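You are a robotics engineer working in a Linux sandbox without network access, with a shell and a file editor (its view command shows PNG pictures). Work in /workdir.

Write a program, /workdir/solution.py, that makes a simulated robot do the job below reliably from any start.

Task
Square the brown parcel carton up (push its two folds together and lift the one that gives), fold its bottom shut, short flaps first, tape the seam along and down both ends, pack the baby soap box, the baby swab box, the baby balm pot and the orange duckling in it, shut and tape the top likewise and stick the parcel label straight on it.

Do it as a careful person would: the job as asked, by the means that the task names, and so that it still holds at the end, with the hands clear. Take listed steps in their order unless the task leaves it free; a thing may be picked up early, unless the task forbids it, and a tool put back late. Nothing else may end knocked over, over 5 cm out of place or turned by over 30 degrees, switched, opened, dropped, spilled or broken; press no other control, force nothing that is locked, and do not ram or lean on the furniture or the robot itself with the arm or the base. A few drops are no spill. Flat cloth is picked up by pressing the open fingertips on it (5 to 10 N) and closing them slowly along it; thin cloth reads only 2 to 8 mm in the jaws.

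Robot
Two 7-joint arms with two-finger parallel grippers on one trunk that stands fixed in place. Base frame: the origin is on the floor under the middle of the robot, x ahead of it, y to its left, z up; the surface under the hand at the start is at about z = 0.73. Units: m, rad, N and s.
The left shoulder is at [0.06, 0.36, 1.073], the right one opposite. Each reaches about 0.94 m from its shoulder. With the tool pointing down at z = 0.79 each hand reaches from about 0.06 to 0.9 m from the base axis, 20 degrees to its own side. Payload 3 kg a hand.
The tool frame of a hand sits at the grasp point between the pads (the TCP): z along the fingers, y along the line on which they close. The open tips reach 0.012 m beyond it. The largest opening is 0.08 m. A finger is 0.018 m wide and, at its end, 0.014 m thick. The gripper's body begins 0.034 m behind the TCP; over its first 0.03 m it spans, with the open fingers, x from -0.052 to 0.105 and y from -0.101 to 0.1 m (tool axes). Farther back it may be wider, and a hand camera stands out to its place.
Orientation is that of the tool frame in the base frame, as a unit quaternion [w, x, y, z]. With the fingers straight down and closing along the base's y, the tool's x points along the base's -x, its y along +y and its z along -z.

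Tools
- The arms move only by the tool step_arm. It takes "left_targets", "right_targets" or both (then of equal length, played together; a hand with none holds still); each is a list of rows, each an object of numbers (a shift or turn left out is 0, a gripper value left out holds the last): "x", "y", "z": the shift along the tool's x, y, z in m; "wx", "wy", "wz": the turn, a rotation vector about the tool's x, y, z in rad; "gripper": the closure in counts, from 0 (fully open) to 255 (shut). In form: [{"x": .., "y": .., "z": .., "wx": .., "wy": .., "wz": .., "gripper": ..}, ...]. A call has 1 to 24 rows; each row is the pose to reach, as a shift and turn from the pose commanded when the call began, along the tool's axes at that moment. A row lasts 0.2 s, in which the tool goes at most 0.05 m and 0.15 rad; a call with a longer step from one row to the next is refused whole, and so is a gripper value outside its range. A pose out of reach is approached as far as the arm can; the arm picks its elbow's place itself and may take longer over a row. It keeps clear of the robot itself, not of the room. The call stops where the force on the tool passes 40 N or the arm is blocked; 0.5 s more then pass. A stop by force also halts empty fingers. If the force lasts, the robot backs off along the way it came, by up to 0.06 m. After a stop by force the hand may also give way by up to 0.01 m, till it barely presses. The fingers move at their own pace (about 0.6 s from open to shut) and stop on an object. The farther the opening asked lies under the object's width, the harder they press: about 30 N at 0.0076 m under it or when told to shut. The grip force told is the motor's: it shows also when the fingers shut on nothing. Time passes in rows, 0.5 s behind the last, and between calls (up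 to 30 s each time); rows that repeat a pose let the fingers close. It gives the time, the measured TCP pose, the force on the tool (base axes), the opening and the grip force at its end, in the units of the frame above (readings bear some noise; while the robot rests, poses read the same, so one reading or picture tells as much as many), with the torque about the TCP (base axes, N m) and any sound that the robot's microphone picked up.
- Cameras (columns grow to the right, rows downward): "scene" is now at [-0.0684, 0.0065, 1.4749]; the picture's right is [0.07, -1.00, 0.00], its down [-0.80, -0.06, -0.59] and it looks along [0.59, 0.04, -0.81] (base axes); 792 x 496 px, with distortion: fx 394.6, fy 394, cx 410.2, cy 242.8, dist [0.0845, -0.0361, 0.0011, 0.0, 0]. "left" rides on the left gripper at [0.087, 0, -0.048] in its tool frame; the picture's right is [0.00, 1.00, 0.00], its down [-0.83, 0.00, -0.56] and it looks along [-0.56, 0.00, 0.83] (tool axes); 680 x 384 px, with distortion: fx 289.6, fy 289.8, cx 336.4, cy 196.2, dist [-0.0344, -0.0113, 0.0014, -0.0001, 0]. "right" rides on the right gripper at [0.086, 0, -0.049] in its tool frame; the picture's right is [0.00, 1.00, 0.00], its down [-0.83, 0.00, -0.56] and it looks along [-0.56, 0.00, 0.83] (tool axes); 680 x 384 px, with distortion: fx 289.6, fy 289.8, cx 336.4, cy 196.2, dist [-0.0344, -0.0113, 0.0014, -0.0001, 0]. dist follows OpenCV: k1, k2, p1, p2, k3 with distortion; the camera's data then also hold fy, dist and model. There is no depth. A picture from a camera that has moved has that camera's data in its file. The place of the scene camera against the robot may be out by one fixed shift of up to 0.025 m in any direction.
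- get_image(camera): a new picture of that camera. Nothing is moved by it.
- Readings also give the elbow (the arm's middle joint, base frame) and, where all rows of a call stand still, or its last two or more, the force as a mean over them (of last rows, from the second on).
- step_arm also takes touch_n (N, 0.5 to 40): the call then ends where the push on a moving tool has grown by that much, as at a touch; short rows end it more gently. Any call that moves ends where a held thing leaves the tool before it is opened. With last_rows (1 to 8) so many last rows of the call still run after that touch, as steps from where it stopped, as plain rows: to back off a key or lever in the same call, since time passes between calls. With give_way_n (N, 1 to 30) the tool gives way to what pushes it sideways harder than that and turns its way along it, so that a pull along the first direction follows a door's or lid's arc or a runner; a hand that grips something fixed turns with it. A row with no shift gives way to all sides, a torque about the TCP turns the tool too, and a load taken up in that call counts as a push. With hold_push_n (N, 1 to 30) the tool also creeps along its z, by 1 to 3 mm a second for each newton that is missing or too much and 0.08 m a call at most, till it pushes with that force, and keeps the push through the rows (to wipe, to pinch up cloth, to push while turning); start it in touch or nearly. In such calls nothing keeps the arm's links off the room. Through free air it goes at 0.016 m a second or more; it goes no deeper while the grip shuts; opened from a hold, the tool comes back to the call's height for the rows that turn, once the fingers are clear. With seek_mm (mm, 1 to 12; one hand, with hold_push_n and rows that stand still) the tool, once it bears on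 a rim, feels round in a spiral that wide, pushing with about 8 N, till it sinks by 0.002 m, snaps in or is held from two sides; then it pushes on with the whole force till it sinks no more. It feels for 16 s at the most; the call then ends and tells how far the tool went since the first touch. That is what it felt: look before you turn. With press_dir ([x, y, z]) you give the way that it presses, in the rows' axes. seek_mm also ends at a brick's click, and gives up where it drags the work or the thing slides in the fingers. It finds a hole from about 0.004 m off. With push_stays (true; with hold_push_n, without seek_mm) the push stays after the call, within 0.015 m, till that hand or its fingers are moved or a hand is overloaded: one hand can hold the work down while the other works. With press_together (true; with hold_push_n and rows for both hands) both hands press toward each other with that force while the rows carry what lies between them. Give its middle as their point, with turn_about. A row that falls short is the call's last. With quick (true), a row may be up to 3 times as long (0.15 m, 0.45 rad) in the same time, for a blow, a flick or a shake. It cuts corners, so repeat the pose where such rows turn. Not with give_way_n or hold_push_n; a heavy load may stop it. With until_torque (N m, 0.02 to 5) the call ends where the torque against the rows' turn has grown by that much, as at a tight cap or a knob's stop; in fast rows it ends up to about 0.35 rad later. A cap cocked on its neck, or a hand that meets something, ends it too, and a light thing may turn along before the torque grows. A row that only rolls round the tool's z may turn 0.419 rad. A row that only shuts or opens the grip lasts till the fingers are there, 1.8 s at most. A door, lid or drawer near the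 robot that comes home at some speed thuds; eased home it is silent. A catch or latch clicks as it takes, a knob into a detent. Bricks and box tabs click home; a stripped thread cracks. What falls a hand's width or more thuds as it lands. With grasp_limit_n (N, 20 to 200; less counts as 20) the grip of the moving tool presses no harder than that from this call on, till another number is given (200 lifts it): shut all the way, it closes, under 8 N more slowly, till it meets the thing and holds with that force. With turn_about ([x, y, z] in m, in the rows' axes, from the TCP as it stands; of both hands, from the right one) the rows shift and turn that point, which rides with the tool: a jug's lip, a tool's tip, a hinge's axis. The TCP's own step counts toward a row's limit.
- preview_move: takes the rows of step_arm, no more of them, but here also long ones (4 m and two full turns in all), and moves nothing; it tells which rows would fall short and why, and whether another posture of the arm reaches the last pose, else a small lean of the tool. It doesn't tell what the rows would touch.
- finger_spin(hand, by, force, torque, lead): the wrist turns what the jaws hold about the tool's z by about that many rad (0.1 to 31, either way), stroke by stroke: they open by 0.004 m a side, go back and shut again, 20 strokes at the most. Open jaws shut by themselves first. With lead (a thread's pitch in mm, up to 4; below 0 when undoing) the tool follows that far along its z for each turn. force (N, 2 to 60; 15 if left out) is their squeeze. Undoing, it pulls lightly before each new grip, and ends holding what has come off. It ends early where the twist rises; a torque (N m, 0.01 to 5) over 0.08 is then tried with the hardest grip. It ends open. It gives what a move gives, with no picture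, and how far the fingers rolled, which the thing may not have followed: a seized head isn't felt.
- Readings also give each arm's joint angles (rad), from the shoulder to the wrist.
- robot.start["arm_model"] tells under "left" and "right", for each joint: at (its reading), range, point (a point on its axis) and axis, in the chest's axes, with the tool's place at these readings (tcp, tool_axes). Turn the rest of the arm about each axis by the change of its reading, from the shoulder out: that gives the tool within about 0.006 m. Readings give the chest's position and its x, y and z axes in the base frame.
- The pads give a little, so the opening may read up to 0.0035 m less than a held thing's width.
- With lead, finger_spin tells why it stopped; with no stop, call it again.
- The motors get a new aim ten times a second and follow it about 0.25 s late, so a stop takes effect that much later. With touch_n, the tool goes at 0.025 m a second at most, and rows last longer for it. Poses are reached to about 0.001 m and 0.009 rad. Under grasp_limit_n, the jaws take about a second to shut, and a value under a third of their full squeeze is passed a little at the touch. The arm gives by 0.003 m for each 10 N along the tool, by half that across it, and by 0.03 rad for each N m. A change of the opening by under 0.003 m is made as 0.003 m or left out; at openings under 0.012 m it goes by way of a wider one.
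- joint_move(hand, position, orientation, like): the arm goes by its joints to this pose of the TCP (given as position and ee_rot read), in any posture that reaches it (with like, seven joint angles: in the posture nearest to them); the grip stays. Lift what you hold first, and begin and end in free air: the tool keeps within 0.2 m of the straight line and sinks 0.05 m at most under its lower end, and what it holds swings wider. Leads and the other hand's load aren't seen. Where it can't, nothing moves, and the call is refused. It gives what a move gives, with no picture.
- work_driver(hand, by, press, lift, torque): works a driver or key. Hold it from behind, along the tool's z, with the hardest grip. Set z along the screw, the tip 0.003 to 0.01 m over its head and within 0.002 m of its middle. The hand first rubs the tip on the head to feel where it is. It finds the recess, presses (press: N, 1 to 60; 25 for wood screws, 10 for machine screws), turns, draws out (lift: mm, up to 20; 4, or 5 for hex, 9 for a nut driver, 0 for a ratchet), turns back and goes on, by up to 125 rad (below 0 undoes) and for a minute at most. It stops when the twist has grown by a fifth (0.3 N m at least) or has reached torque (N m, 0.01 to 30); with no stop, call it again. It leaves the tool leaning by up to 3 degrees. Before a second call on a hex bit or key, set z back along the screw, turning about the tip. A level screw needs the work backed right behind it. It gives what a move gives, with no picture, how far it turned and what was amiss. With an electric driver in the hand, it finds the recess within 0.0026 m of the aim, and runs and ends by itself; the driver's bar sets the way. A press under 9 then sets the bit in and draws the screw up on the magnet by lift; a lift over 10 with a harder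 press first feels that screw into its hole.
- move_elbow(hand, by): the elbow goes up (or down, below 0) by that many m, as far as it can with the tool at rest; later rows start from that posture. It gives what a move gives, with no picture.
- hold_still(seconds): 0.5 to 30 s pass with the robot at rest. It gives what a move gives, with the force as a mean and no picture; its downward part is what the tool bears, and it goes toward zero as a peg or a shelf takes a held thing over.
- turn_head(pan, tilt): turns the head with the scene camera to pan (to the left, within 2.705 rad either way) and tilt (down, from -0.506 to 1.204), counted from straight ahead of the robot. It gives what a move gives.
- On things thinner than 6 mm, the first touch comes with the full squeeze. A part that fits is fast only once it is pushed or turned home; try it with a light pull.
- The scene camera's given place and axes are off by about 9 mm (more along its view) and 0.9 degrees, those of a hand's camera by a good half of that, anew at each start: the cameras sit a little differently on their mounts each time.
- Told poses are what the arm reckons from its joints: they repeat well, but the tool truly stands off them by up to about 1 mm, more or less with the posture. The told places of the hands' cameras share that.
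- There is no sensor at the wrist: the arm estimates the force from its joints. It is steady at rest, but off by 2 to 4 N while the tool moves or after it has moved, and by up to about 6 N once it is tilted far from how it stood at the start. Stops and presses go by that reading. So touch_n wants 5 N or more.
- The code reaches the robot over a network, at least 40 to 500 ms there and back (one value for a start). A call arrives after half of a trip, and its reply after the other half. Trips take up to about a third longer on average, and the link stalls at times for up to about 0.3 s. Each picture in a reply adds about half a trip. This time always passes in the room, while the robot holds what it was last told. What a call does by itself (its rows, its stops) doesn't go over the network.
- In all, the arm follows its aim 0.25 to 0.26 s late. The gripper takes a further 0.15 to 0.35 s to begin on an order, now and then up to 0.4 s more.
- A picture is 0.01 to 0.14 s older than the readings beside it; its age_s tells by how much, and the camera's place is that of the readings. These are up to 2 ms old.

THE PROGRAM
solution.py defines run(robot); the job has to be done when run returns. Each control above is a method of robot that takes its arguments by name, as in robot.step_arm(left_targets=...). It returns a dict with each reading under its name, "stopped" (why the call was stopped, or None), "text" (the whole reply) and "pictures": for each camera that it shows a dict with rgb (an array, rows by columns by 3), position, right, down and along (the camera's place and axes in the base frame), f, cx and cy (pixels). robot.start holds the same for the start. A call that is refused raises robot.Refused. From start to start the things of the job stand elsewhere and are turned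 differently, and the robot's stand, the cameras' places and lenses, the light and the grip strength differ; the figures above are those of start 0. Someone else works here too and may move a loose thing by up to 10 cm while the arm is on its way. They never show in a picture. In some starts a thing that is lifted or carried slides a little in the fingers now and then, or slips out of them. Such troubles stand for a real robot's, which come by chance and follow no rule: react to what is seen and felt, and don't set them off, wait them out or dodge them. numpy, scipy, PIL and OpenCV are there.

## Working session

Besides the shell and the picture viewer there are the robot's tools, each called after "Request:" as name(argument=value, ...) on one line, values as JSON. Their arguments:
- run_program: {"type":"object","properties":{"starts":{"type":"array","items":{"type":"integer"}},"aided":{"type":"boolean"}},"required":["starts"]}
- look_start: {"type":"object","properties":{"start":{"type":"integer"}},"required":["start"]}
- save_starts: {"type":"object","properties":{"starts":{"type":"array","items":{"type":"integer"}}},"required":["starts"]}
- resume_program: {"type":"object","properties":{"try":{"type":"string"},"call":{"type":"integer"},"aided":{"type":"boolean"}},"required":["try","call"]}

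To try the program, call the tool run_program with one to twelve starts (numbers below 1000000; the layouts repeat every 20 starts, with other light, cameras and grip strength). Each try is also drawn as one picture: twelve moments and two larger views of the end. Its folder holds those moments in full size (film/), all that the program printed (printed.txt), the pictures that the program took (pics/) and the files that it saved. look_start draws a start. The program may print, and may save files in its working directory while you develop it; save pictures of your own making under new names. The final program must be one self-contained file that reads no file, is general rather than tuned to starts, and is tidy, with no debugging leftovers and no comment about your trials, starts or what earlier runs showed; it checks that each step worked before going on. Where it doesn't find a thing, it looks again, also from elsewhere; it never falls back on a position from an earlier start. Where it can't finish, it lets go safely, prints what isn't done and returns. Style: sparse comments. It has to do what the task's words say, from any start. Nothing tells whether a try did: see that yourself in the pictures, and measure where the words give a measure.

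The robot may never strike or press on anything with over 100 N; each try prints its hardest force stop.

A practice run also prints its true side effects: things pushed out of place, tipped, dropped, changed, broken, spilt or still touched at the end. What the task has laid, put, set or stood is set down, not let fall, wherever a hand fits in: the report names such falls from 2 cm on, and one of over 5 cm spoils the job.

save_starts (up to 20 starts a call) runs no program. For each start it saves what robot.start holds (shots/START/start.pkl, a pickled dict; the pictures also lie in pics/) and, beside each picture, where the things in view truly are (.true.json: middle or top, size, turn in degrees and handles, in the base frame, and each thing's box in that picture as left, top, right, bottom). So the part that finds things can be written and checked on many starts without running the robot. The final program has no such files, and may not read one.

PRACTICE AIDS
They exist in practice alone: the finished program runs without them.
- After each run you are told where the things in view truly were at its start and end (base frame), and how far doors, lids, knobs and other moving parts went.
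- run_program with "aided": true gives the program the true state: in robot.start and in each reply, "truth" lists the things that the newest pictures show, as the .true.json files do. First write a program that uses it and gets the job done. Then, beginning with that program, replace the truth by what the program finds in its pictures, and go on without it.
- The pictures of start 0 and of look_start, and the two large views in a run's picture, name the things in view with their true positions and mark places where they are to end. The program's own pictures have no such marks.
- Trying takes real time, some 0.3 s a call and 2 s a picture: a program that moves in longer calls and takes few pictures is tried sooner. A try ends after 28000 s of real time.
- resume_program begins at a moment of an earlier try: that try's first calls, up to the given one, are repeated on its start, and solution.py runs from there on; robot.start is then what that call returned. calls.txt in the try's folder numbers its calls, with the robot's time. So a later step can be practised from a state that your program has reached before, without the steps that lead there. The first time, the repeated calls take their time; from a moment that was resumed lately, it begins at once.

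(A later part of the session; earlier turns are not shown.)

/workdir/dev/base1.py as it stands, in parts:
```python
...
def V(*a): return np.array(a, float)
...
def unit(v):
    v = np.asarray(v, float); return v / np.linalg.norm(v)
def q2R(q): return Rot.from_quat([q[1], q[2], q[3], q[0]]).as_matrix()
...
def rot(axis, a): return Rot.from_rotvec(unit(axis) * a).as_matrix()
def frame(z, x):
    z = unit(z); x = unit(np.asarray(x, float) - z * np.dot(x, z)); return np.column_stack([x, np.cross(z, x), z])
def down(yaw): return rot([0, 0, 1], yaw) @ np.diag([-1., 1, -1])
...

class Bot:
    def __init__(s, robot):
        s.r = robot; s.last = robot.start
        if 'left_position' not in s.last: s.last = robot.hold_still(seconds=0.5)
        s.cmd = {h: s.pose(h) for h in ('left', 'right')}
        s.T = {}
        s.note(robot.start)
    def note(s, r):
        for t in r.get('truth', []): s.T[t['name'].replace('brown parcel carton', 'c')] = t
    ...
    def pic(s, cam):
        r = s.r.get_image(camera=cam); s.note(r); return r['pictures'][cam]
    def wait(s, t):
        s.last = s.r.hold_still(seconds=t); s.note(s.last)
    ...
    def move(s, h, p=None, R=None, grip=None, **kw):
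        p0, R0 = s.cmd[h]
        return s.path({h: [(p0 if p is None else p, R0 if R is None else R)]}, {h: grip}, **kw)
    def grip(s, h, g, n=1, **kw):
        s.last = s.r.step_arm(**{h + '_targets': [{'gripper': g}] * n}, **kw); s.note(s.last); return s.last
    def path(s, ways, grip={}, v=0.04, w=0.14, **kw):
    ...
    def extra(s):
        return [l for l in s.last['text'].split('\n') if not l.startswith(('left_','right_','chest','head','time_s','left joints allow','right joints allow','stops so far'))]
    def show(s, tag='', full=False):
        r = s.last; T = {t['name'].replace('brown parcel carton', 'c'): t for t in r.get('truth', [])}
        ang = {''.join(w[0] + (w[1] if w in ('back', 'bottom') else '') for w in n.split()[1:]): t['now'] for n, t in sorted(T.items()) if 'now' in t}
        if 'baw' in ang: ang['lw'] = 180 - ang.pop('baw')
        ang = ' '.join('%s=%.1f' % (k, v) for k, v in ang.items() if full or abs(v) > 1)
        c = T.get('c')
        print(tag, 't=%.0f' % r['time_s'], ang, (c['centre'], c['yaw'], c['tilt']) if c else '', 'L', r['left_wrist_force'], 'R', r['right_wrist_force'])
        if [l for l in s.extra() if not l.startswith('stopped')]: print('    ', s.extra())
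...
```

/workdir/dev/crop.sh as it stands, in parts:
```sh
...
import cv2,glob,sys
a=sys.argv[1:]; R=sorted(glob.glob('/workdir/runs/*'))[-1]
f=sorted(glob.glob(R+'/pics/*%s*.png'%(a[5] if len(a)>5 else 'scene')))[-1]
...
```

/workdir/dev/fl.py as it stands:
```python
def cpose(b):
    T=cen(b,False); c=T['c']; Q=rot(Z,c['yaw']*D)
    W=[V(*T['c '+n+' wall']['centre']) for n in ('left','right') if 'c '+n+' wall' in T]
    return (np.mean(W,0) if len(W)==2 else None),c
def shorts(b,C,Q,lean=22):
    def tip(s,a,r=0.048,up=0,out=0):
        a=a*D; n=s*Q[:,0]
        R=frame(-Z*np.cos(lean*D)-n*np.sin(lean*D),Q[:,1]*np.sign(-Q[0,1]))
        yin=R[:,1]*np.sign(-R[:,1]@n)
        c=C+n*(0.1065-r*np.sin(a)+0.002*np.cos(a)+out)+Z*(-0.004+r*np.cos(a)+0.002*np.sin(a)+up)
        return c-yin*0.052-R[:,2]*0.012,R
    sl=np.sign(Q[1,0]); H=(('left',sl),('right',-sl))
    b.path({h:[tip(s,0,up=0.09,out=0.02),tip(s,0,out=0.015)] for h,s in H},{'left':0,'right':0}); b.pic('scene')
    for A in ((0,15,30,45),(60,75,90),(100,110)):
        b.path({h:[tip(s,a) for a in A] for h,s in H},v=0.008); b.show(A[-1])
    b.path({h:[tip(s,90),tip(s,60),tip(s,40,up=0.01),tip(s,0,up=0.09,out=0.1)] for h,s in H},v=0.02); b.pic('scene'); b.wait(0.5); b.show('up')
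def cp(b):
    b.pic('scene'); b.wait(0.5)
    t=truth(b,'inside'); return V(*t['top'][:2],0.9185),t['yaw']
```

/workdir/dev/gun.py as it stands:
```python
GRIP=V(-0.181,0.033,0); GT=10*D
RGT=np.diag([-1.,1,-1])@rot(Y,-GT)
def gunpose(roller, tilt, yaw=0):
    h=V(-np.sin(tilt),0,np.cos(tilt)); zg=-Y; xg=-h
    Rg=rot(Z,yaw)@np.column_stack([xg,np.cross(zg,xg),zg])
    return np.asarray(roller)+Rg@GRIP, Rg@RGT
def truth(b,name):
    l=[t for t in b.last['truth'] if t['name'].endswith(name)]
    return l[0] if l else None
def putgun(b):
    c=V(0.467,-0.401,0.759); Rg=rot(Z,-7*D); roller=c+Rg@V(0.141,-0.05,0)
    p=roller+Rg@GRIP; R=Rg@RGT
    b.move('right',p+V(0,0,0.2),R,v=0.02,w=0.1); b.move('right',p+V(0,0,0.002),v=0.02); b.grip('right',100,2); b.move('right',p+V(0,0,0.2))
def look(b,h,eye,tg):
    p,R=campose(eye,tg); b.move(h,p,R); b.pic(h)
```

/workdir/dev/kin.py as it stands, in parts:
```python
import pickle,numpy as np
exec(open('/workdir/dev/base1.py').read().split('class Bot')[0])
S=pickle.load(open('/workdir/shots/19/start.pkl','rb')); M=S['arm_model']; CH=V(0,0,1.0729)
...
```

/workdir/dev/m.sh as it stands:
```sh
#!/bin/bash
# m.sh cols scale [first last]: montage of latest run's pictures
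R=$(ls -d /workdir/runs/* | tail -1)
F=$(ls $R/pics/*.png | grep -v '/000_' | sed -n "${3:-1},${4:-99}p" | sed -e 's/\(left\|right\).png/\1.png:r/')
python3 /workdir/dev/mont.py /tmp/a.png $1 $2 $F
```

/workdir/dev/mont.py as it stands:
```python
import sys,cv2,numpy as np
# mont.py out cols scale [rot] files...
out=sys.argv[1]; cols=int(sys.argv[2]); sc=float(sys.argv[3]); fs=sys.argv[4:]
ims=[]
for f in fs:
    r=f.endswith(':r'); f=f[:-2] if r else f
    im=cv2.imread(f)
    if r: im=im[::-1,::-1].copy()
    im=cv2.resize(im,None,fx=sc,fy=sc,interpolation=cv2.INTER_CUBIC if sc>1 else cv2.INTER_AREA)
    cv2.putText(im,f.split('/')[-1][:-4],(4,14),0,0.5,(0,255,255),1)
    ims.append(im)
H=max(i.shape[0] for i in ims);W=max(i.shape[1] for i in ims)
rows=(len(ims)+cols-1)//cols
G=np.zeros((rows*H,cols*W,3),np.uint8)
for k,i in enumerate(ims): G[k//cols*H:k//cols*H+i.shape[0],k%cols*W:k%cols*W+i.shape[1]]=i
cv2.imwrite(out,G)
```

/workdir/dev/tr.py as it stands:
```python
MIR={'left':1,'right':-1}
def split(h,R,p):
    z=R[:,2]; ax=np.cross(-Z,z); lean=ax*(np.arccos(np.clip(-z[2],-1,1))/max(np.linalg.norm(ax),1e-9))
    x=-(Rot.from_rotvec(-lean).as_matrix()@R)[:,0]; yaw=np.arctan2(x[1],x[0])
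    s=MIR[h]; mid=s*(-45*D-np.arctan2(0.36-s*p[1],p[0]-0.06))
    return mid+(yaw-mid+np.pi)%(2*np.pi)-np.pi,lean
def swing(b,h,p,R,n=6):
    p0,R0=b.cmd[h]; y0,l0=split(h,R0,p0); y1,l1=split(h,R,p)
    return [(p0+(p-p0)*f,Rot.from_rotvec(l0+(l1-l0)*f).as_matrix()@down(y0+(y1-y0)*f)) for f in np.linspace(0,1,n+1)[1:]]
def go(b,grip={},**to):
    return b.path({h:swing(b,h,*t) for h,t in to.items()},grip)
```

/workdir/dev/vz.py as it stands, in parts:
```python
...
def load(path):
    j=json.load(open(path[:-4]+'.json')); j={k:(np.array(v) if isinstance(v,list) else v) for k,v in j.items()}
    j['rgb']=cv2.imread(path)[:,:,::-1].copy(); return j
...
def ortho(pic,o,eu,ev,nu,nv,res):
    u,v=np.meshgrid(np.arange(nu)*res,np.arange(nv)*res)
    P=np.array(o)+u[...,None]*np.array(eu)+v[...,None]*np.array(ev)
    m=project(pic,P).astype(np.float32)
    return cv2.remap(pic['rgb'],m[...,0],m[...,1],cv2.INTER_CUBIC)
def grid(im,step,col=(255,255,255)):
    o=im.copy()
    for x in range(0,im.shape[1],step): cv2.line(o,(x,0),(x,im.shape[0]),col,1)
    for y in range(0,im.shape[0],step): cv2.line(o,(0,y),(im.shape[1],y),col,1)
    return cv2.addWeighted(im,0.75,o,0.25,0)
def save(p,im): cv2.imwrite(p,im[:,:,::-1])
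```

Request:
resume_program(try="048_start19", call=200, aided=true)

```text
start 19: the program ran to its end; ended at 410 s after 33 calls; force stops 0; side effects: pc carton right is still touched; pc carton left is still touched; picture: runs/050_start19/film.png
truly, at the start (base frame, m): brown parcel carton middle [0.496, -0.112, 0.732], turned 0.0 degrees; baby soap box middle [0.394, 0.339, 0.754], turned 5.0 degrees; brown parcel carton inside top [0.496, -0.162, 0.808], turned 0.0 degrees; baby swab box middle [0.516, 0.272, 0.759], turned 15.0 degrees; baby balm pot middle [0.411, 0.252, 0.758], turned -79.0 degrees; orange duckling middle [0.5, 0.359, 0.761], turned -149.0 degrees; parcel label middle [0.673, 0.147, 0.805], turned -67.0 degrees; brown parcel carton left bottom flap middle [0.466, -0.202, 0.738], turned to 0.0 degrees (shut 90.0, open 0.0); brown parcel carton left wall middle [0.465, -0.112, 0.738], turned to 2.0 degrees (shut 90.0, open 0.0); brown parcel carton front bottom flap middle [0.496, -0.206, 0.732], turned to 0.0 degrees (shut 90.0, open 0.0); brown parcel carton back bottom flap middle [0.646, -0.206, 0.741], turned to 0.0 degrees (shut 90.0, open 0.0); brown parcel carton back wall middle [0.645, -0.112, 0.741], turned to 178.0 degrees (shut 90.0, open 0.0); brown parcel carton left top flap middle [0.465, -0.022, 0.738], turned to 0.0 degrees (shut 90.0, open 0.0); gift board middle [0.457, 0.307, 0.734], turned -79.0 degrees; brown parcel carton front top flap middle [0.495, -0.018, 0.732], turned to 0.0 degrees (shut 90.0, open 0.0); blue tape gun middle [0.467, -0.401, 0.759], turned -7.0 degrees
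truly, at the end (base frame, m): brown parcel carton middle [0.438, -0.12, 0.861], turned -86.0 degrees; baby soap box middle [0.394, 0.339, 0.754], turned 5.0 degrees; brown parcel carton inside top [0.515, -0.114, 0.911], turned -86.0 degrees; baby swab box middle [0.516, 0.272, 0.759], turned 15.0 degrees; baby balm pot middle [0.411, 0.252, 0.758], turned -79.0 degrees; orange duckling middle [0.5, 0.359, 0.761], turned -149.0 degrees; parcel label middle [0.673, 0.147, 0.805], turned -67.0 degrees; brown parcel carton left wall middle [0.507, -0.01, 0.861], turned to 87.6 degrees (shut 90.0, open 0.0); brown parcel carton right wall middle [0.523, -0.223, 0.861], turned to 87.6 degrees (shut 90.0, open 0.0); brown parcel carton left bottom flap middle [0.509, -0.049, 0.913], turned to 89.8 degrees (shut 90.0, open 0.0); brown parcel carton right bottom flap middle [0.522, -0.185, 0.913], turned to 89.8 degrees (shut 90.0, open 0.0); brown parcel carton front bottom flap middle [0.476, -0.117, 0.917], turned to 90.1 degrees (shut 90.0, open 0.0); brown parcel carton left top flap middle [0.507, -0.01, 0.772], turned to -1.3 degrees (shut 90.0, open 0.0); brown parcel carton back bottom flap middle [0.554, -0.117, 0.917], turned to 90.1 degrees (shut 90.0, open 0.0); brown parcel carton right top flap middle [0.523, -0.223, 0.772], turned to 0.8 degrees (shut 90.0, open 0.0); brown parcel carton back wall middle [0.592, -0.114, 0.861], turned to 92.4 degrees (shut 90.0, open 0.0)
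truly, parts that move: brown parcel carton left bottom flap turns from 90 (shut) to 0 (open) degrees: 0 at the start, 0 to 89.9 on the way, 89.8 at the end; brown parcel carton left wall turns from 90 (shut) to 0 (open) degrees: 2 at the start, 2 to 87.7 on the way, 87.6 at the end; brown parcel carton front bottom flap turns from 90 (shut) to 0 (open) degrees: 0 at the start, 0 to 90.2 on the way, 90.1 at the end; brown parcel carton back bottom flap turns from 90 (shut) to 0 (open) degrees: 0 at the start, 0 to 90.2 on the way, 90.1 at the end; brown parcel carton back wall turns from 90 (shut) to 0 (open) degrees: 178 at the start, 92.3 to 178 on the way, 92.4 at the end; brown parcel carton left top flap turns from 90 (shut) to 0 (open) degrees: 0 at the start, -1.3 to 0 on the way, -1.3 at the end; brown parcel carton front top flap turns from 90 (shut) to 0 (open) degrees: 0 at the start, 0 to 0 on the way, 0 at the end; brown parcel carton right wall turns from 90 (shut) to 0 (open) degrees: 87.7 at the start, 87.6 to 87.7 on the way, 87.6 at the end
-30 [0.512, -0.114, 0.911] (-86.0, 90) [0.0, 23.1, -4.4] [2.7, -23.5, 4.6] []
  up [0.512, -0.115, 0.911] (-86.0, 90) [0.1, 22.5, -5.0] [2.4, -23.3, 2.8] []
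-20 [0.513, -0.114, 0.911] (-86.0, 90) [1.9, 22.3, -4.6] [1.1, -22.3, 5.4] []
  up [0.513, -0.114, 0.911] (-86.0, 90) [-0.2, 25.7, -5.6] [2.6, -23.1, 4.0] []
-15 [0.515, -0.115, 0.911] (-86.0, 90) [0.4, 23.0, 1.2] [1.5, -21.8, 5.0] []
  up [0.515, -0.114, 0.929] (-86.0, 90) [1.5, 20.6, -6.4] [2.6, -20.9, 5.2] []
-10 [0.516, -0.115, 0.911] (-86.0, 90) [1.0, 21.2, 0.2] [2.6, -22.0, 5.5] []
  up [0.515, -0.114, 0.93] (-86.0, 90) [-1.4, 21.5, -6.1] [3.6, -21.6, 5.4] []
-5 [0.516, -0.114, 0.911] (-86.0, 90) [-2.3, 25.3, -0.6] [3.2, -22.0, 9.8] []
  up [0.517, -0.114, 0.929] (-86.0, 90) [-0.2, 23.3, -6.9] [2.4, -21.2, 4.0] []
{'name': 'brown parcel carton inside', 'top': [0.515, -0.114, 0.911], 'size': [0.198, 0.138], 'yaw': -86.0} [1.9, 12.0, -3.4] [2.3, -12.6, 2.9] [] [0.5062, 0.0063, 0.9001] [0.5156, -0.2402, 0.9002]
```

```bash
cd /workdir; cat > dev/e29.py <<'EOF'
def clamp(P,az,th,beta,s,gap,half=0.109):
    n=s*rot(Z,az*D)@X
    up=rot(s*n,th*D)@Z; be=beta*D
    R=frame(-n*np.cos(be)-up*np.sin(be),n*np.sin(be)-up*np.cos(be))
    return P+n*(half+gap+0.012*np.cos(be)+0.009*abs(np.sin(be))),R
def run(robot):
    b = Bot(robot)
    def both(P,az,th,be,gap,up=0): return {h:clamp(P+up*Z,az,th,be,s,gap) for h,s in MIR.items()}
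    def run_(L,tag='',**kw):
        b.path({h:[w[h] for w in L] for h in MIR},**kw)
        c=truth(b,'inside'); cc=truth(b,'carton')
        if tag!='': print(tag,c and c['top'],cc and (cc['yaw'],cc['tilt']),b.last['left_wrist_force'],b.last['right_wrist_force'],np.round(b.last['left_joint angles'],1),np.round(b.last['right_joint angles'],1),b.extra())
    E=V(0.51,-0.117,0.893); g=-0.0065
    run_([both(E,90,0,82,0.0)]); E=V(0.51,-0.05,0.893); run_([both(E,90,0,82,0.0)],v=0.01); b.pic('scene')
    run_([both(E,90,0,82,0.02)],'moved')
    C=V(0.51,-0.05,0.832); B=12; az=90
    run_([both(E,90,0,B,0.025,0.02),both(C,90,0,B,0.015)],'ready'); b.pic('scene')
    run_([both(C,az,0,B,0.002)],v=0.01); run_([both(C,az,0,B,g)],'clamp',v=0.003)
    P=V(0.5,-0.05,0.93)
    run_([both(P,az,0,B,g)],'up',v=0.015); b.pic('scene')
    for A in ((15,30,45),(60,75,90),(105,120,135),(150,165,180)):
        run_([both(P,90,t,B-2*B*t/180,g) for t in A],A[-1],v=0.02,w=0.07); b.pic('scene')
    E=V(0.5,-0.05,0.8165)
    run_([both(E,90,180,-B,g,0.01)],v=0.02); run_([both(E,90,180,-B,g,0)],'down',v=0.004); b.pic('scene')
    run_([both(E,90,180,-B,0.02,0),both(E,90,180,-B,0.04,0.2)],v=0.02)
    go(b,left=(V(0.45,0.3,1.05),down(0)),right=(V(0.45,-0.45,1.05),down(0))); b.pic('scene'); b.wait(0.5); b.show('end',True)
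EOF
cat dev/base1.py dev/sq.py dev/fl.py dev/gun.py dev/tr.py dev/e29.py > solution.py
```

```text
(no output)
```

Request:
resume_program(try="048_start19", call=200, aided=true)

```text
start 19: the program ran to its end; ended at 398 s after 25 calls; force stops 0; side effects: none; picture: runs/051_start19/film.png
truly, at the start (base frame, m): brown parcel carton middle [0.496, -0.112, 0.732], turned 0.0 degrees; baby soap box middle [0.394, 0.339, 0.754], turned 5.0 degrees; brown parcel carton inside top [0.496, -0.162, 0.808], turned 0.0 degrees; baby swab box middle [0.516, 0.272, 0.759], turned 15.0 degrees; baby balm pot middle [0.411, 0.252, 0.758], turned -79.0 degrees; orange duckling middle [0.5, 0.359, 0.761], turned -149.0 degrees; parcel label middle [0.673, 0.147, 0.805], turned -67.0 degrees; brown parcel carton left bottom flap middle [0.466, -0.202, 0.738], turned to 0.0 degrees (shut 90.0, open 0.0); brown parcel carton left wall middle [0.465, -0.112, 0.738], turned to 2.0 degrees (shut 90.0, open 0.0); brown parcel carton front bottom flap middle [0.496, -0.206, 0.732], turned to 0.0 degrees (shut 90.0, open 0.0); brown parcel carton back bottom flap middle [0.646, -0.206, 0.741], turned to 0.0 degrees (shut 90.0, open 0.0); brown parcel carton back wall middle [0.645, -0.112, 0.741], turned to 178.0 degrees (shut 90.0, open 0.0); brown parcel carton left top flap middle [0.465, -0.022, 0.738], turned to 0.0 degrees (shut 90.0, open 0.0); gift board middle [0.457, 0.307, 0.734], turned -79.0 degrees; brown parcel carton front top flap middle [0.495, -0.018, 0.732], turned to 0.0 degrees (shut 90.0, open 0.0); blue tape gun middle [0.467, -0.401, 0.759], turned -7.0 degrees
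truly, at the end (base frame, m): brown parcel carton middle [0.576, -0.05, 0.787], turned -92.0 degrees; baby soap box middle [0.394, 0.339, 0.754], turned 5.0 degrees; baby swab box middle [0.516, 0.272, 0.759], turned 15.0 degrees; baby balm pot middle [0.411, 0.252, 0.758], turned -79.0 degrees; orange duckling middle [0.5, 0.359, 0.761], turned -149.0 degrees; parcel label middle [0.673, 0.147, 0.805], turned -67.0 degrees; blue tape gun middle [0.47, -0.402, 0.759], turned -7.0 degrees; brown parcel carton left top flap middle [0.503, 0.057, 0.877], turned to -1.3 degrees (shut 90.0, open 0.0); gift board middle [0.457, 0.307, 0.734], turned -79.0 degrees; brown parcel carton right top flap middle [0.495, -0.157, 0.877], turned to 0.8 degrees (shut 90.0, open 0.0); brown parcel carton left wall middle [0.503, 0.056, 0.787], turned to 87.6 degrees (shut 90.0, open 0.0); brown parcel carton back top flap middle [0.423, -0.051, 0.881], turned to 1.3 degrees (shut 90.0, open 0.0); brown parcel carton right wall middle [0.495, -0.157, 0.787], turned to 87.6 degrees (shut 90.0, open 0.0); label feeder middle [0.696, 0.158, 0.767], turned -67.0 degrees; brown parcel carton front top flap middle [0.576, -0.05, 0.881], turned to -0.9 degrees (shut 90.0, open 0.0); brown parcel carton left bottom flap middle [0.503, 0.018, 0.736], turned to 89.8 degrees (shut 90.0, open 0.0)
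truly, parts that move: brown parcel carton left bottom flap turns from 90 (shut) to 0 (open) degrees: 0 at the start, 0 to 89.9 on the way, 89.8 at the end; brown parcel carton left wall turns from 90 (shut) to 0 (open) degrees: 2 at the start, 2 to 87.7 on the way, 87.6 at the end; brown parcel carton front bottom flap turns from 90 (shut) to 0 (open) degrees: 0 at the start, 0 to 90.2 on the way, 90.1 at the end; brown parcel carton back bottom flap turns from 90 (shut) to 0 (open) degrees: 0 at the start, 0 to 90.2 on the way, 90.1 at the end; brown parcel carton back wall turns from 90 (shut) to 0 (open) degrees: 178 at the start, 92.3 to 178 on the way, 92.4 at the end; brown parcel carton left top flap turns from 90 (shut) to 0 (open) degrees: 0 at the start, -1.3 to 0 on the way, -1.3 at the end; brown parcel carton front top flap turns from 90 (shut) to 0 (open) degrees: 0 at the start, -0.9 to 0 on the way, -0.9 at the end; brown parcel carton right wall turns from 90 (shut) to 0 (open) degrees: 87.7 at the start, 87.6 to 87.7 on the way, 87.6 at the end
moved [0.512, -0.048, 0.911] (-88.0, 90) [0.1, -1.4, -2.4] [1.6, 0.0, 1.0] [ 0.9  0.2 -0.4  2.3  0.4  0.6 -1.4] [-0.   0.1  0.4  2.5  0.2  0.5 -1.4] []
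ready [0.512, -0.048, 0.911] (-88.0, 90) [0.3, -0.9, -3.8] [2.1, 2.8, 7.0] [ 0.4  0.6 -0.2  2.3  1.8  1.4 -2.8] [-0.4  0.6  0.4  2.3  1.4  1.2 -2.8] []
clamp [0.514, -0.048, 0.911] (-88.0, 90) [1.4, 20.2, -3.2] [-0.1, -21.4, 7.8] [ 0.5  0.6 -0.2  2.3  1.8  1.4 -2.8] [-0.4  0.6  0.4  2.3  1.4  1.2 -2.8] []
up [0.505, -0.047, 1.009] (-88.0, 90) [0.7, 22.2, -6.4] [1.7, -19.5, 4.3] [ 0.5  0.3 -0.2  2.4  1.7  1.3 -2.7] [-0.5  0.3  0.5  2.4  1.4  1.3 -2.7] []
45 [0.561, -0.047, 0.985] (-88.0, 135) [0.6, 21.4, -5.8] [2.3, -19.9, 3.9] [ 0.4  0.4 -0.2  2.3  1.7  1.5 -1.9] [-0.5  0.4  0.5  2.4  1.4  1.4 -1.9] []
90 [0.584, -0.047, 0.927] (-90.0, 178) [2.2, 20.4, -5.1] [2.3, -19.4, 4.1] [ 0.4  0.4 -0.2  2.4  1.8  1.6 -1.2] [-0.5  0.4  0.4  2.4  1.4  1.4 -1.2] []
135 None (-91.0, 135) [4.8, 21.5, -4.6] [1.7, -19.9, 3.5] [ 0.4  0.3 -0.2  2.4  1.9  1.4 -0.4] [-0.5  0.3  0.4  2.5  1.5  1.4 -0.4] []
180 [0.5, -0.048, 0.846] (-92.0, 90) [2.1, 21.7, -5.4] [1.5, -20.9, 4.7] [ 0.4  0.3 -0.1  2.4  1.7  1.3  0.5] [-0.4  0.3  0.4  2.4  1.4  1.3  0.5] []
down None (-92.0, 90) [2.7, 24.4, 11.7] [0.7, -21.7, 24.7] [ 0.4  0.6 -0.1  2.3  1.8  1.4  0.3] [-0.4  0.6  0.4  2.3  1.4  1.2  0.3] []
end t=397 batf=1.3 ftf=-0.9 lbof=89.8 ltf=-1.3 lw=87.6 rtf=0.8 rw=87.6 ([0.576, -0.05, 0.787], -92.0, 90) L [0.6, -1.3, -2.7] R [1.0, -0.9, 1.1]
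```

```bash
cd /workdir; bash dev/m.sh 3 0.7
```

```text
(no output)
```

View /tmp/a.png

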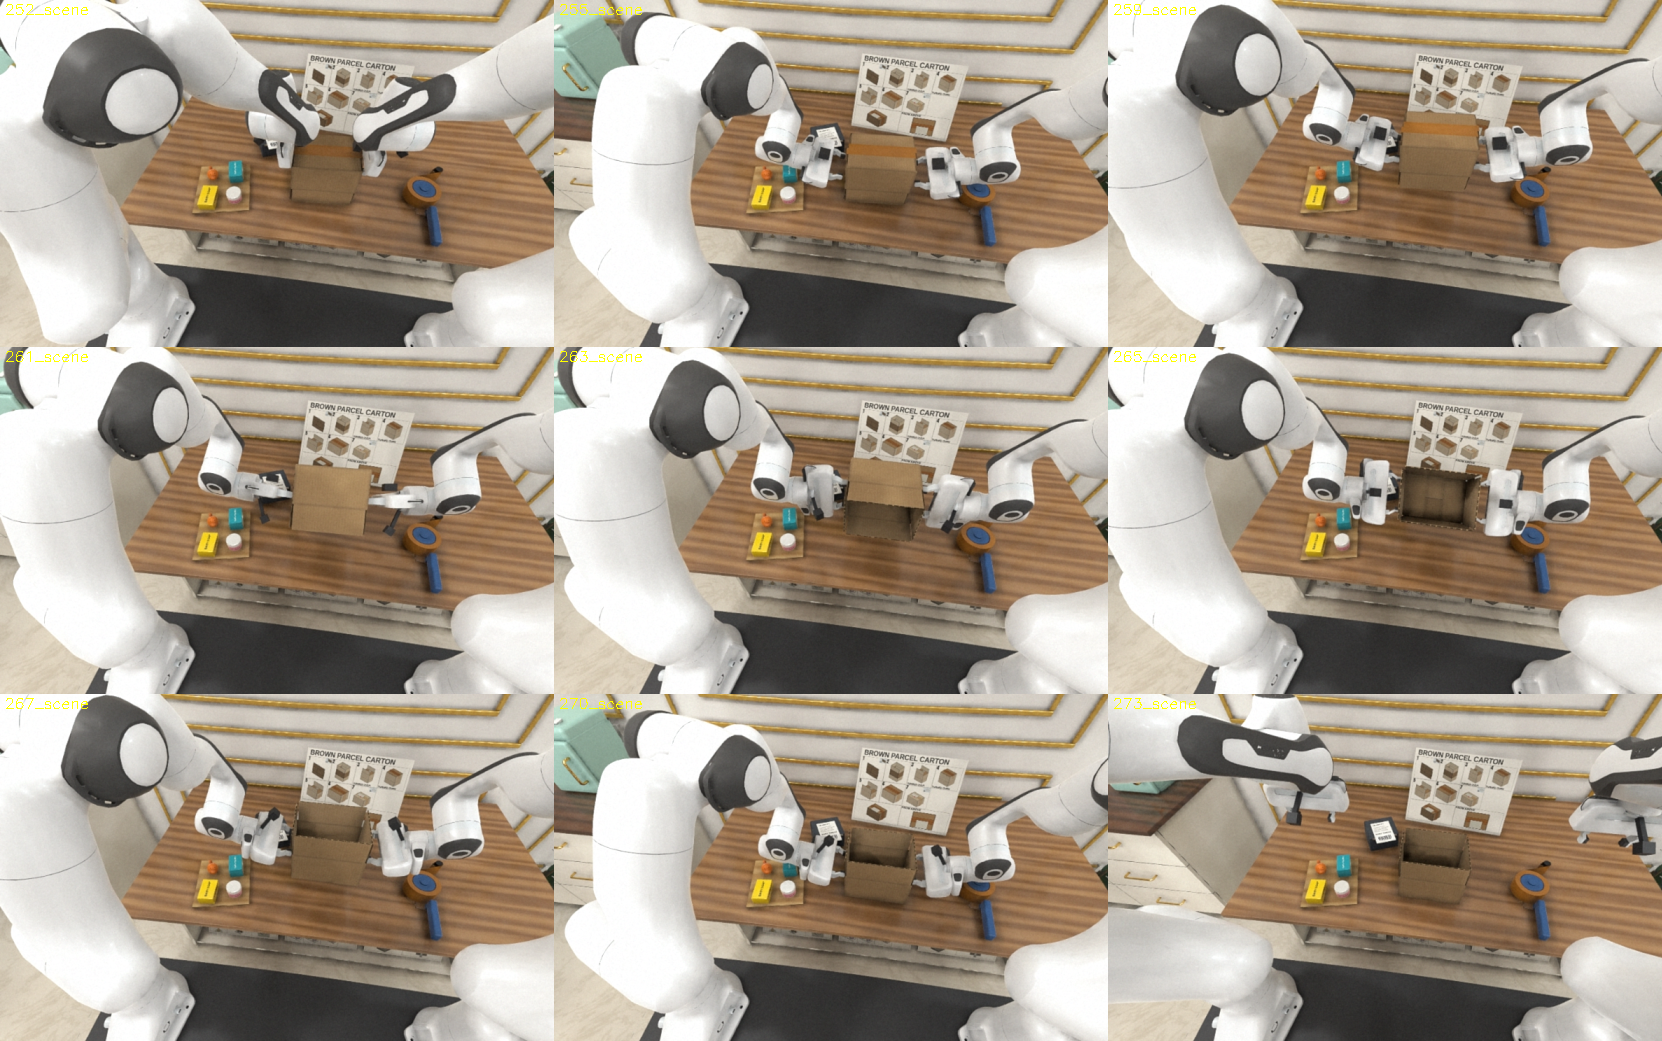

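```bash
cd /workdir; tail -2 runs/051_start19/calls.txt; cat > dev/e30.py <<'EOF'
def run(robot):
    b = Bot(robot); b.pic('scene'); b.wait(0.5)
    C=V(0.4995,-0.05,0); Q=rot(Z,90*D)
    items=[('soap box',0.05,0.035),('swab box',-0.05,0.035),('balm pot',0.05,-0.035),('duckling',-0.05,-0.035)]
    T={n:truth(b,n) for n,_,_ in items}
    for n,u,v in items:
        t=T[n]; print(t); c=V(*t['centre']); yaw=(t['yaw']+90+45)%180-90-45
        top=c[2]+t['size'][2]/2
        p=V(c[0],c[1],top-0.008)
        go(b,{'left':0},left=(p+0.12*Z,down(yaw*D))); b.move('left',p,v=0.03)
        b.grip('left',255,1,grasp_limit_n=20); print(b.last['left_opening'],b.last['left_grip_force'])
        b.move('left',V(c[0],c[1],1.0))
        q=C+Q@V(u,v,0)
        go(b,left=(q+Z*1.0,down(-90*D))); b.move('left',q+Z*0.89,v=0.03); b.pic('left')
        b.grip('left',0,1); print(b.extra()); b.move('left',q+Z*1.0); b.pic('left'); print(truth(b,n))
    go(b,left=(V(0.45,0.3,1.05),down(0))); b.pic('scene')
EOF
cat dev/base1.py dev/sq.py dev/fl.py dev/gun.py dev/tr.py dev/e30.py > solution.py
```

```text
224 396.0 s get_image
225 397.4 s hold_still
```

Request:
resume_program(try="051_start19", call=225, aided=true)

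```text
start 19: the program ran to its end; ended at 480 s after 44 calls; force stops 1, the hardest at 44 N; side effects: pc soap was dropped, not set down; pc swabs was dropped, not set down; pc balm was dropped, not set down; pc duck was dropped, not set down; baby soap box was let fall 17 cm into its place; baby swab box was let fall 10 cm into its place; picture: runs/052_start19/film.png
truly, at the start (base frame, m): brown parcel carton middle [0.496, -0.112, 0.732], turned 0.0 degrees; baby soap box middle [0.394, 0.339, 0.754], turned 5.0 degrees; brown parcel carton inside top [0.496, -0.162, 0.808], turned 0.0 degrees; baby swab box middle [0.516, 0.272, 0.759], turned 15.0 degrees; baby balm pot middle [0.411, 0.252, 0.758], turned -79.0 degrees; orange duckling middle [0.5, 0.359, 0.761], turned -149.0 degrees; parcel label middle [0.673, 0.147, 0.805], turned -67.0 degrees; brown parcel carton left bottom flap middle [0.466, -0.202, 0.738], turned to 0.0 degrees (shut 90.0, open 0.0); brown parcel carton left wall middle [0.465, -0.112, 0.738], turned to 2.0 degrees (shut 90.0, open 0.0); brown parcel carton front bottom flap middle [0.496, -0.206, 0.732], turned to 0.0 degrees (shut 90.0, open 0.0); brown parcel carton back bottom flap middle [0.646, -0.206, 0.741], turned to 0.0 degrees (shut 90.0, open 0.0); brown parcel carton back wall middle [0.645, -0.112, 0.741], turned to 178.0 degrees (shut 90.0, open 0.0); brown parcel carton left top flap middle [0.465, -0.022, 0.738], turned to 0.0 degrees (shut 90.0, open 0.0); gift board middle [0.457, 0.307, 0.734], turned -79.0 degrees; brown parcel carton front top flap middle [0.495, -0.018, 0.732], turned to 0.0 degrees (shut 90.0, open 0.0); blue tape gun middle [0.467, -0.401, 0.759], turned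 -7.0 degrees
truly, at the end (base frame, m): brown parcel carton middle [0.602, -0.079, 0.787], turned -96.0 degrees; baby soap box middle [0.496, -0.021, 0.753], turned -94.0 degrees; brown parcel carton inside top [0.526, -0.07, 0.738], turned -96.0 degrees; baby swab box middle [0.504, -0.115, 0.758], turned -87.0 degrees; baby balm pot middle [0.575, 0.002, 0.757], turned -135.0 degrees; orange duckling middle [0.573, -0.062, 0.754], turned -177.0 degrees; parcel label middle [0.673, 0.147, 0.805], turned -67.0 degrees; blue tape gun middle [0.47, -0.402, 0.759], turned -7.0 degrees; gift board middle [0.457, 0.307, 0.734], turned -79.0 degrees; brown parcel carton right top flap middle [0.514, -0.179, 0.877], turned to 0.8 degrees (shut 90.0, open 0.0); brown parcel carton left top flap middle [0.537, 0.034, 0.877], turned to -1.3 degrees (shut 90.0, open 0.0); brown parcel carton right wall middle [0.513, -0.179, 0.787], turned to 87.6 degrees (shut 90.0, open 0.0); brown parcel carton left wall middle [0.537, 0.033, 0.787], turned to 87.6 degrees (shut 90.0, open 0.0); label feeder middle [0.696, 0.158, 0.767], turned -67.0 degrees; brown parcel carton back top flap middle [0.448, -0.067, 0.881], turned to -1.3 degrees (shut 90.0, open 0.0); brown parcel carton front top flap middle [0.603, -0.079, 0.881], turned to -1.5 degrees (shut 90.0, open 0.0)
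truly, parts that move: brown parcel carton left bottom flap turns from 90 (shut) to 0 (open) degrees: 0 at the start, 0 to 89.9 on the way, 89.7 at the end; brown parcel carton left wall turns from 90 (shut) to 0 (open) degrees: 2 at the start, 2 to 87.7 on the way, 87.6 at the end; brown parcel carton front bottom flap turns from 90 (shut) to 0 (open) degrees: 0 at the start, 0 to 90.2 on the way, 90 at the end; brown parcel carton back bottom flap turns from 90 (shut) to 0 (open) degrees: 0 at the start, 0 to 90.2 on the way, 90 at the end; brown parcel carton back wall turns from 90 (shut) to 0 (open) degrees: 178 at the start, 92.3 to 178 on the way, 92.4 at the end; brown parcel carton left top flap turns from 90 (shut) to 0 (open) degrees: 0 at the start, -1.3 to 0 on the way, -1.3 at the end; brown parcel carton front top flap turns from 90 (shut) to 0 (open) degrees: 0 at the start, -3 to 0 on the way, -1.5 at the end; brown parcel carton right wall turns from 90 (shut) to 0 (open) degrees: 87.7 at the start, 87.6 to 87.7 on the way, 87.6 at the end
{'name': 'baby soap box', 'centre': [0.394, 0.339, 0.754], 'size': [0.08, 0.052, 0.032], 'yaw': 5.0, 'tilt': 0, 'foot_top_z': [0.738, 0.77]}
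0.0518 16.3
  stop: stopped in row 4 (left hand): the force on the tool passed its limit a
['heard: thud']
{'name': 'baby soap box', 'centre': [0.468, -0.001, 0.753], 'size': [0.08, 0.052, 0.032], 'yaw': -90.0, 'tilt': 0, 'foot_top_z': [0.737, 0.769]}
{'name': 'baby swab box', 'centre': [0.516, 0.272, 0.759], 'size': [0.074, 0.048, 0.042], 'yaw': 15.0, 'tilt': 0, 'foot_top_z': [0.738, 0.78]}
0.047 16.3
['heard: thud']
{'name': 'baby swab box', 'centre': [0.455, -0.102, 0.758], 'size': [0.074, 0.048, 0.042], 'yaw': -92.0, 'tilt': 0, 'foot_top_z': [0.737, 0.779]}
{'name': 'baby balm pot', 'centre': [0.411, 0.252, 0.758], 'size': [0.051, 0.051, 0.04], 'yaw': -79.0, 'tilt': 0, 'foot_top_z': [0.738, 0.778]}
0.0509 16.1
[]
{'name': 'baby balm pot', 'centre': [0.564, 0.005, 0.757], 'size': [0.051, 0.051, 0.04], 'yaw': -146.0, 'tilt': 0, 'foot_top_z': [0.737, 0.777]}
{'name': 'orange duckling', 'centre': [0.5, 0.359, 0.761], 'size': [0.051, 0.04, 0.047], 'yaw': -149.0, 'tilt': 0, 'foot_top_z': [0.738, 0.785]}
0.0224 15.4
['heard: thud']
{'name': 'orange duckling', 'centre': [0.573, -0.062, 0.754], 'size': [0.051, 0.04, 0.047], 'yaw': -177.0, 'tilt': 95, 'foot_top_z': [0.723, 0.784]}
```

```bash
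cd /workdir; bash dev/m.sh 3 0.75
```

```text
(no output)
```

View /tmp/a.png

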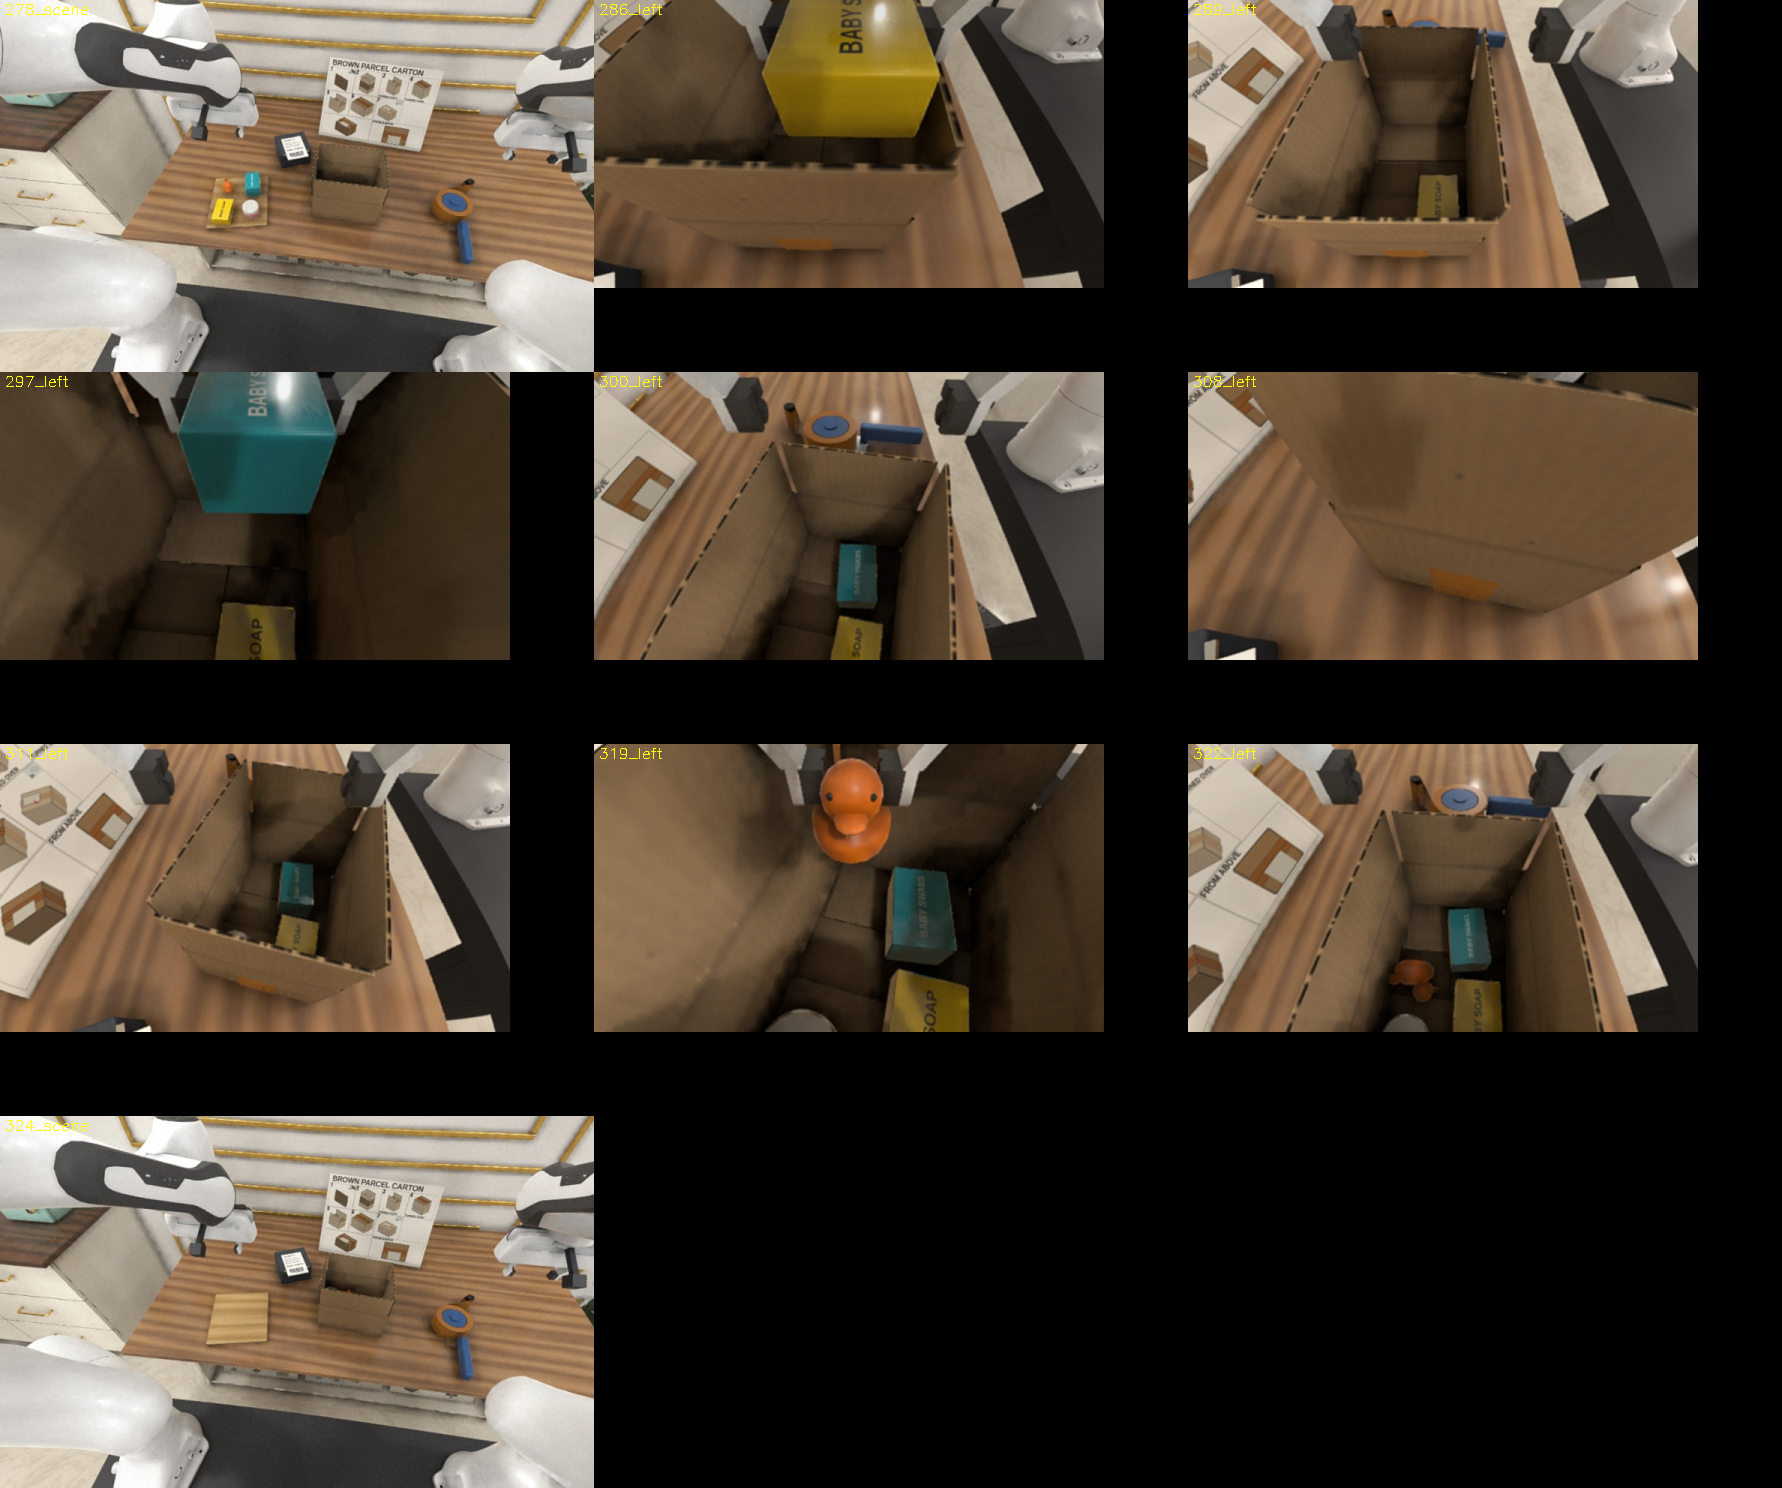

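```bash
cd /workdir; cat > dev/e31.py <<'EOF'
def run(robot):
    b = Bot(robot)
    P=V(0.5,0.0,1.05)
    go(b,{'left':90},left=(P,down(0)))
    RR=frame(V(0,np.cos(34*D),-np.sin(34*D)),-Z)
    go(b,{'right':0},right=(V(0.5,-0.3,1.1),down(90*D)))
    Ct=np.column_stack([[0,1,0],unit([-0.83,0,-0.56]),unit([-0.56,0,0.83])])
    eye=V(0.5,-0.3,1.11); b.move('right',eye-RR@V(0.087,0,-0.048),RR)
    for yaw in (0,-90,90):
        go(b,left=(P,down(yaw*D))); b.wait(0.5); b.pic('right'); print(b.last['left_position'],b.last['left_ee_rot'])
    P=V(0.5,0.03,1.11)
    go(b,left=(P,down(0))); b.move('left',P,frame(-Y,-X)); b.wait(0.5); b.pic('right'); print(b.last['left_position'],b.last['left_ee_rot'])
EOF
cat dev/base1.py dev/sq.py dev/fl.py dev/gun.py dev/tr.py dev/e31.py > solution.py
```

```text
(no output)
```

Request:
resume_program(try="051_start19", call=225)

```text
start 19: the program ran to its end; ended at 432 s after 16 calls; force stops 0; side effects: none; picture: runs/053_start19/film.png
truly, at the start (base frame, m): brown parcel carton middle [0.496, -0.112, 0.732], turned 0.0 degrees; baby soap box middle [0.394, 0.339, 0.754], turned 5.0 degrees; brown parcel carton inside top [0.496, -0.162, 0.808], turned 0.0 degrees; baby swab box middle [0.516, 0.272, 0.759], turned 15.0 degrees; baby balm pot middle [0.411, 0.252, 0.758], turned -79.0 degrees; orange duckling middle [0.5, 0.359, 0.761], turned -149.0 degrees; parcel label middle [0.673, 0.147, 0.805], turned -67.0 degrees; brown parcel carton left bottom flap middle [0.466, -0.202, 0.738], turned to 0.0 degrees (shut 90.0, open 0.0); brown parcel carton left wall middle [0.465, -0.112, 0.738], turned to 2.0 degrees (shut 90.0, open 0.0); brown parcel carton front bottom flap middle [0.496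, -0.206, 0.732], turned to 0.0 degrees (shut 90.0, open 0.0); brown parcel carton back bottom flap middle [0.646, -0.206, 0.741], turned to 0.0 degrees (shut 90.0, open 0.0); brown parcel carton back wall middle [0.645, -0.112, 0.741], turned to 178.0 degrees (shut 90.0, open 0.0); brown parcel carton left top flap middle [0.465, -0.022, 0.738], turned to 0.0 degrees (shut 90.0, open 0.0); gift board middle [0.457, 0.307, 0.734], turned -79.0 degrees; brown parcel carton front top flap middle [0.495, -0.018, 0.732], turned to 0.0 degrees (shut 90.0, open 0.0); blue tape gun middle [0.467, -0.401, 0.759], turned -7.0 degrees
truly, at the end (base frame, m): brown parcel carton middle [0.576, -0.05, 0.787], turned -92.0 degrees; baby soap box middle [0.394, 0.339, 0.754], turned 5.0 degrees; baby swab box middle [0.516, 0.272, 0.759], turned 15.0 degrees; baby balm pot middle [0.411, 0.252, 0.758], turned -79.0 degrees; orange duckling middle [0.5, 0.359, 0.761], turned -149.0 degrees; parcel label middle [0.673, 0.147, 0.805], turned -67.0 degrees; brown parcel carton left top flap middle [0.503, 0.057, 0.877], turned to -1.3 degrees (shut 90.0, open 0.0); brown parcel carton back top flap middle [0.423, -0.051, 0.881], turned to 1.3 degrees (shut 90.0, open 0.0); brown parcel carton front top flap middle [0.576, -0.05, 0.881], turned to -0.9 degrees (shut 90.0, open 0.0); brown parcel carton right top flap middle [0.495, -0.157, 0.877], turned to 0.8 degrees (shut 90.0, open 0.0); brown parcel carton left wall middle [0.503, 0.056, 0.787], turned to 87.6 degrees (shut 90.0, open 0.0); brown parcel carton back wall middle [0.422, -0.051, 0.787], turned to 92.4 degrees (shut 90.0, open 0.0); brown parcel carton right wall middle [0.495, -0.157, 0.787], turned to 87.6 degrees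 (shut 90.0, open 0.0); brown parcel carton left bottom flap middle [0.503, 0.018, 0.736], turned to 89.8 degrees (shut 90.0, open 0.0); brown parcel carton back bottom flap middle [0.46, -0.052, 0.732], turned to 90.1 degrees (shut 90.0, open 0.0); brown parcel carton right bottom flap middle [0.495, -0.119, 0.736], turned to 89.8 degrees (shut 90.0, open 0.0)
truly, parts that move: brown parcel carton left bottom flap turns from 90 (shut) to 0 (open) degrees: 0 at the start, 0 to 89.8 on the way, 89.8 at the end; brown parcel carton left wall turns from 90 (shut) to 0 (open) degrees: 2 at the start, 2 to 87.6 on the way, 87.6 at the end; brown parcel carton front bottom flap turns from 90 (shut) to 0 (open) degrees: 0 at the start, 0 to 0 on the way, 0 at the end; brown parcel carton back bottom flap turns from 90 (shut) to 0 (open) degrees: 0 at the start, 0 to 90.1 on the way, 90.1 at the end; brown parcel carton back wall turns from 90 (shut) to 0 (open) degrees: 178 at the start, 92.4 to 178 on the way, 92.4 at the end; brown parcel carton left top flap turns from 90 (shut) to 0 (open) degrees: 0 at the start, -1.3 to 0 on the way, -1.3 at the end; brown parcel carton front top flap turns from 90 (shut) to 0 (open) degrees: 0 at the start, -0.9 to 0 on the way, -0.9 at the end; brown parcel carton right top flap turns from 90 (shut) to 0 (open) degrees: 0.8 at the start, 0.8 to 0.8 on the way, 0.8 at the end
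[0.4994, -0.0004, 1.0493] [-0.001, 0.003, 1.0, 0.0]
[0.4995, -0.0005, 1.0494] [-0.001, 0.707, 0.707, 0.002]
[0.4994, -0.0005, 1.0498] [0.001, -0.705, 0.709, 0.002]
[0.4996, 0.0294, 1.1093] [0.0, 0.0, 0.708, -0.706]
```

```bash
cd /workdir; cat > /tmp/h.py <<'EOF'
import sys,glob,re,json; sys.path.insert(0,'/workdir/dev')
from vz import *
exec(open('/workdir/dev/base1.py').read().split('class Bot')[0])
R=sorted(glob.glob('/workdir/runs/*'))[-1]
L=[eval('('+l.replace('] [','],[')+')') for l in open(R+'/printed.txt') if l.startswith('[')]
F=[f for f in sorted(glob.glob(R+'/pics/*right.png')) if '/000_' not in f][-4:]
out=[]
for k,(f,(p,q)) in enumerate(zip(F,L)):
    pic=load(f); r=q2R(q); p=V(*p); res=0.0004
    eu,ev,o=[(r[:,0],r[:,2],p-0.15*r[:,0]-0.22*r[:,2]),(r[:,1],r[:,2],p-0.15*r[:,1]-0.22*r[:,2]),(r[:,1],r[:,2],p-0.15*r[:,1]-0.22*r[:,2]),(r[:,1],r[:,0],p-0.15*r[:,1]-0.12*r[:,0]-0.05*r[:,2])][k]
    out.append(grid(ortho(pic,o,eu,ev,750,625,res),25,(255,0,0)))
save('/tmp/a.png',np.vstack([np.hstack(out[:2]),np.hstack(out[2:])]))
EOF
python3 /tmp/h.py
```

```text
(no output)
```

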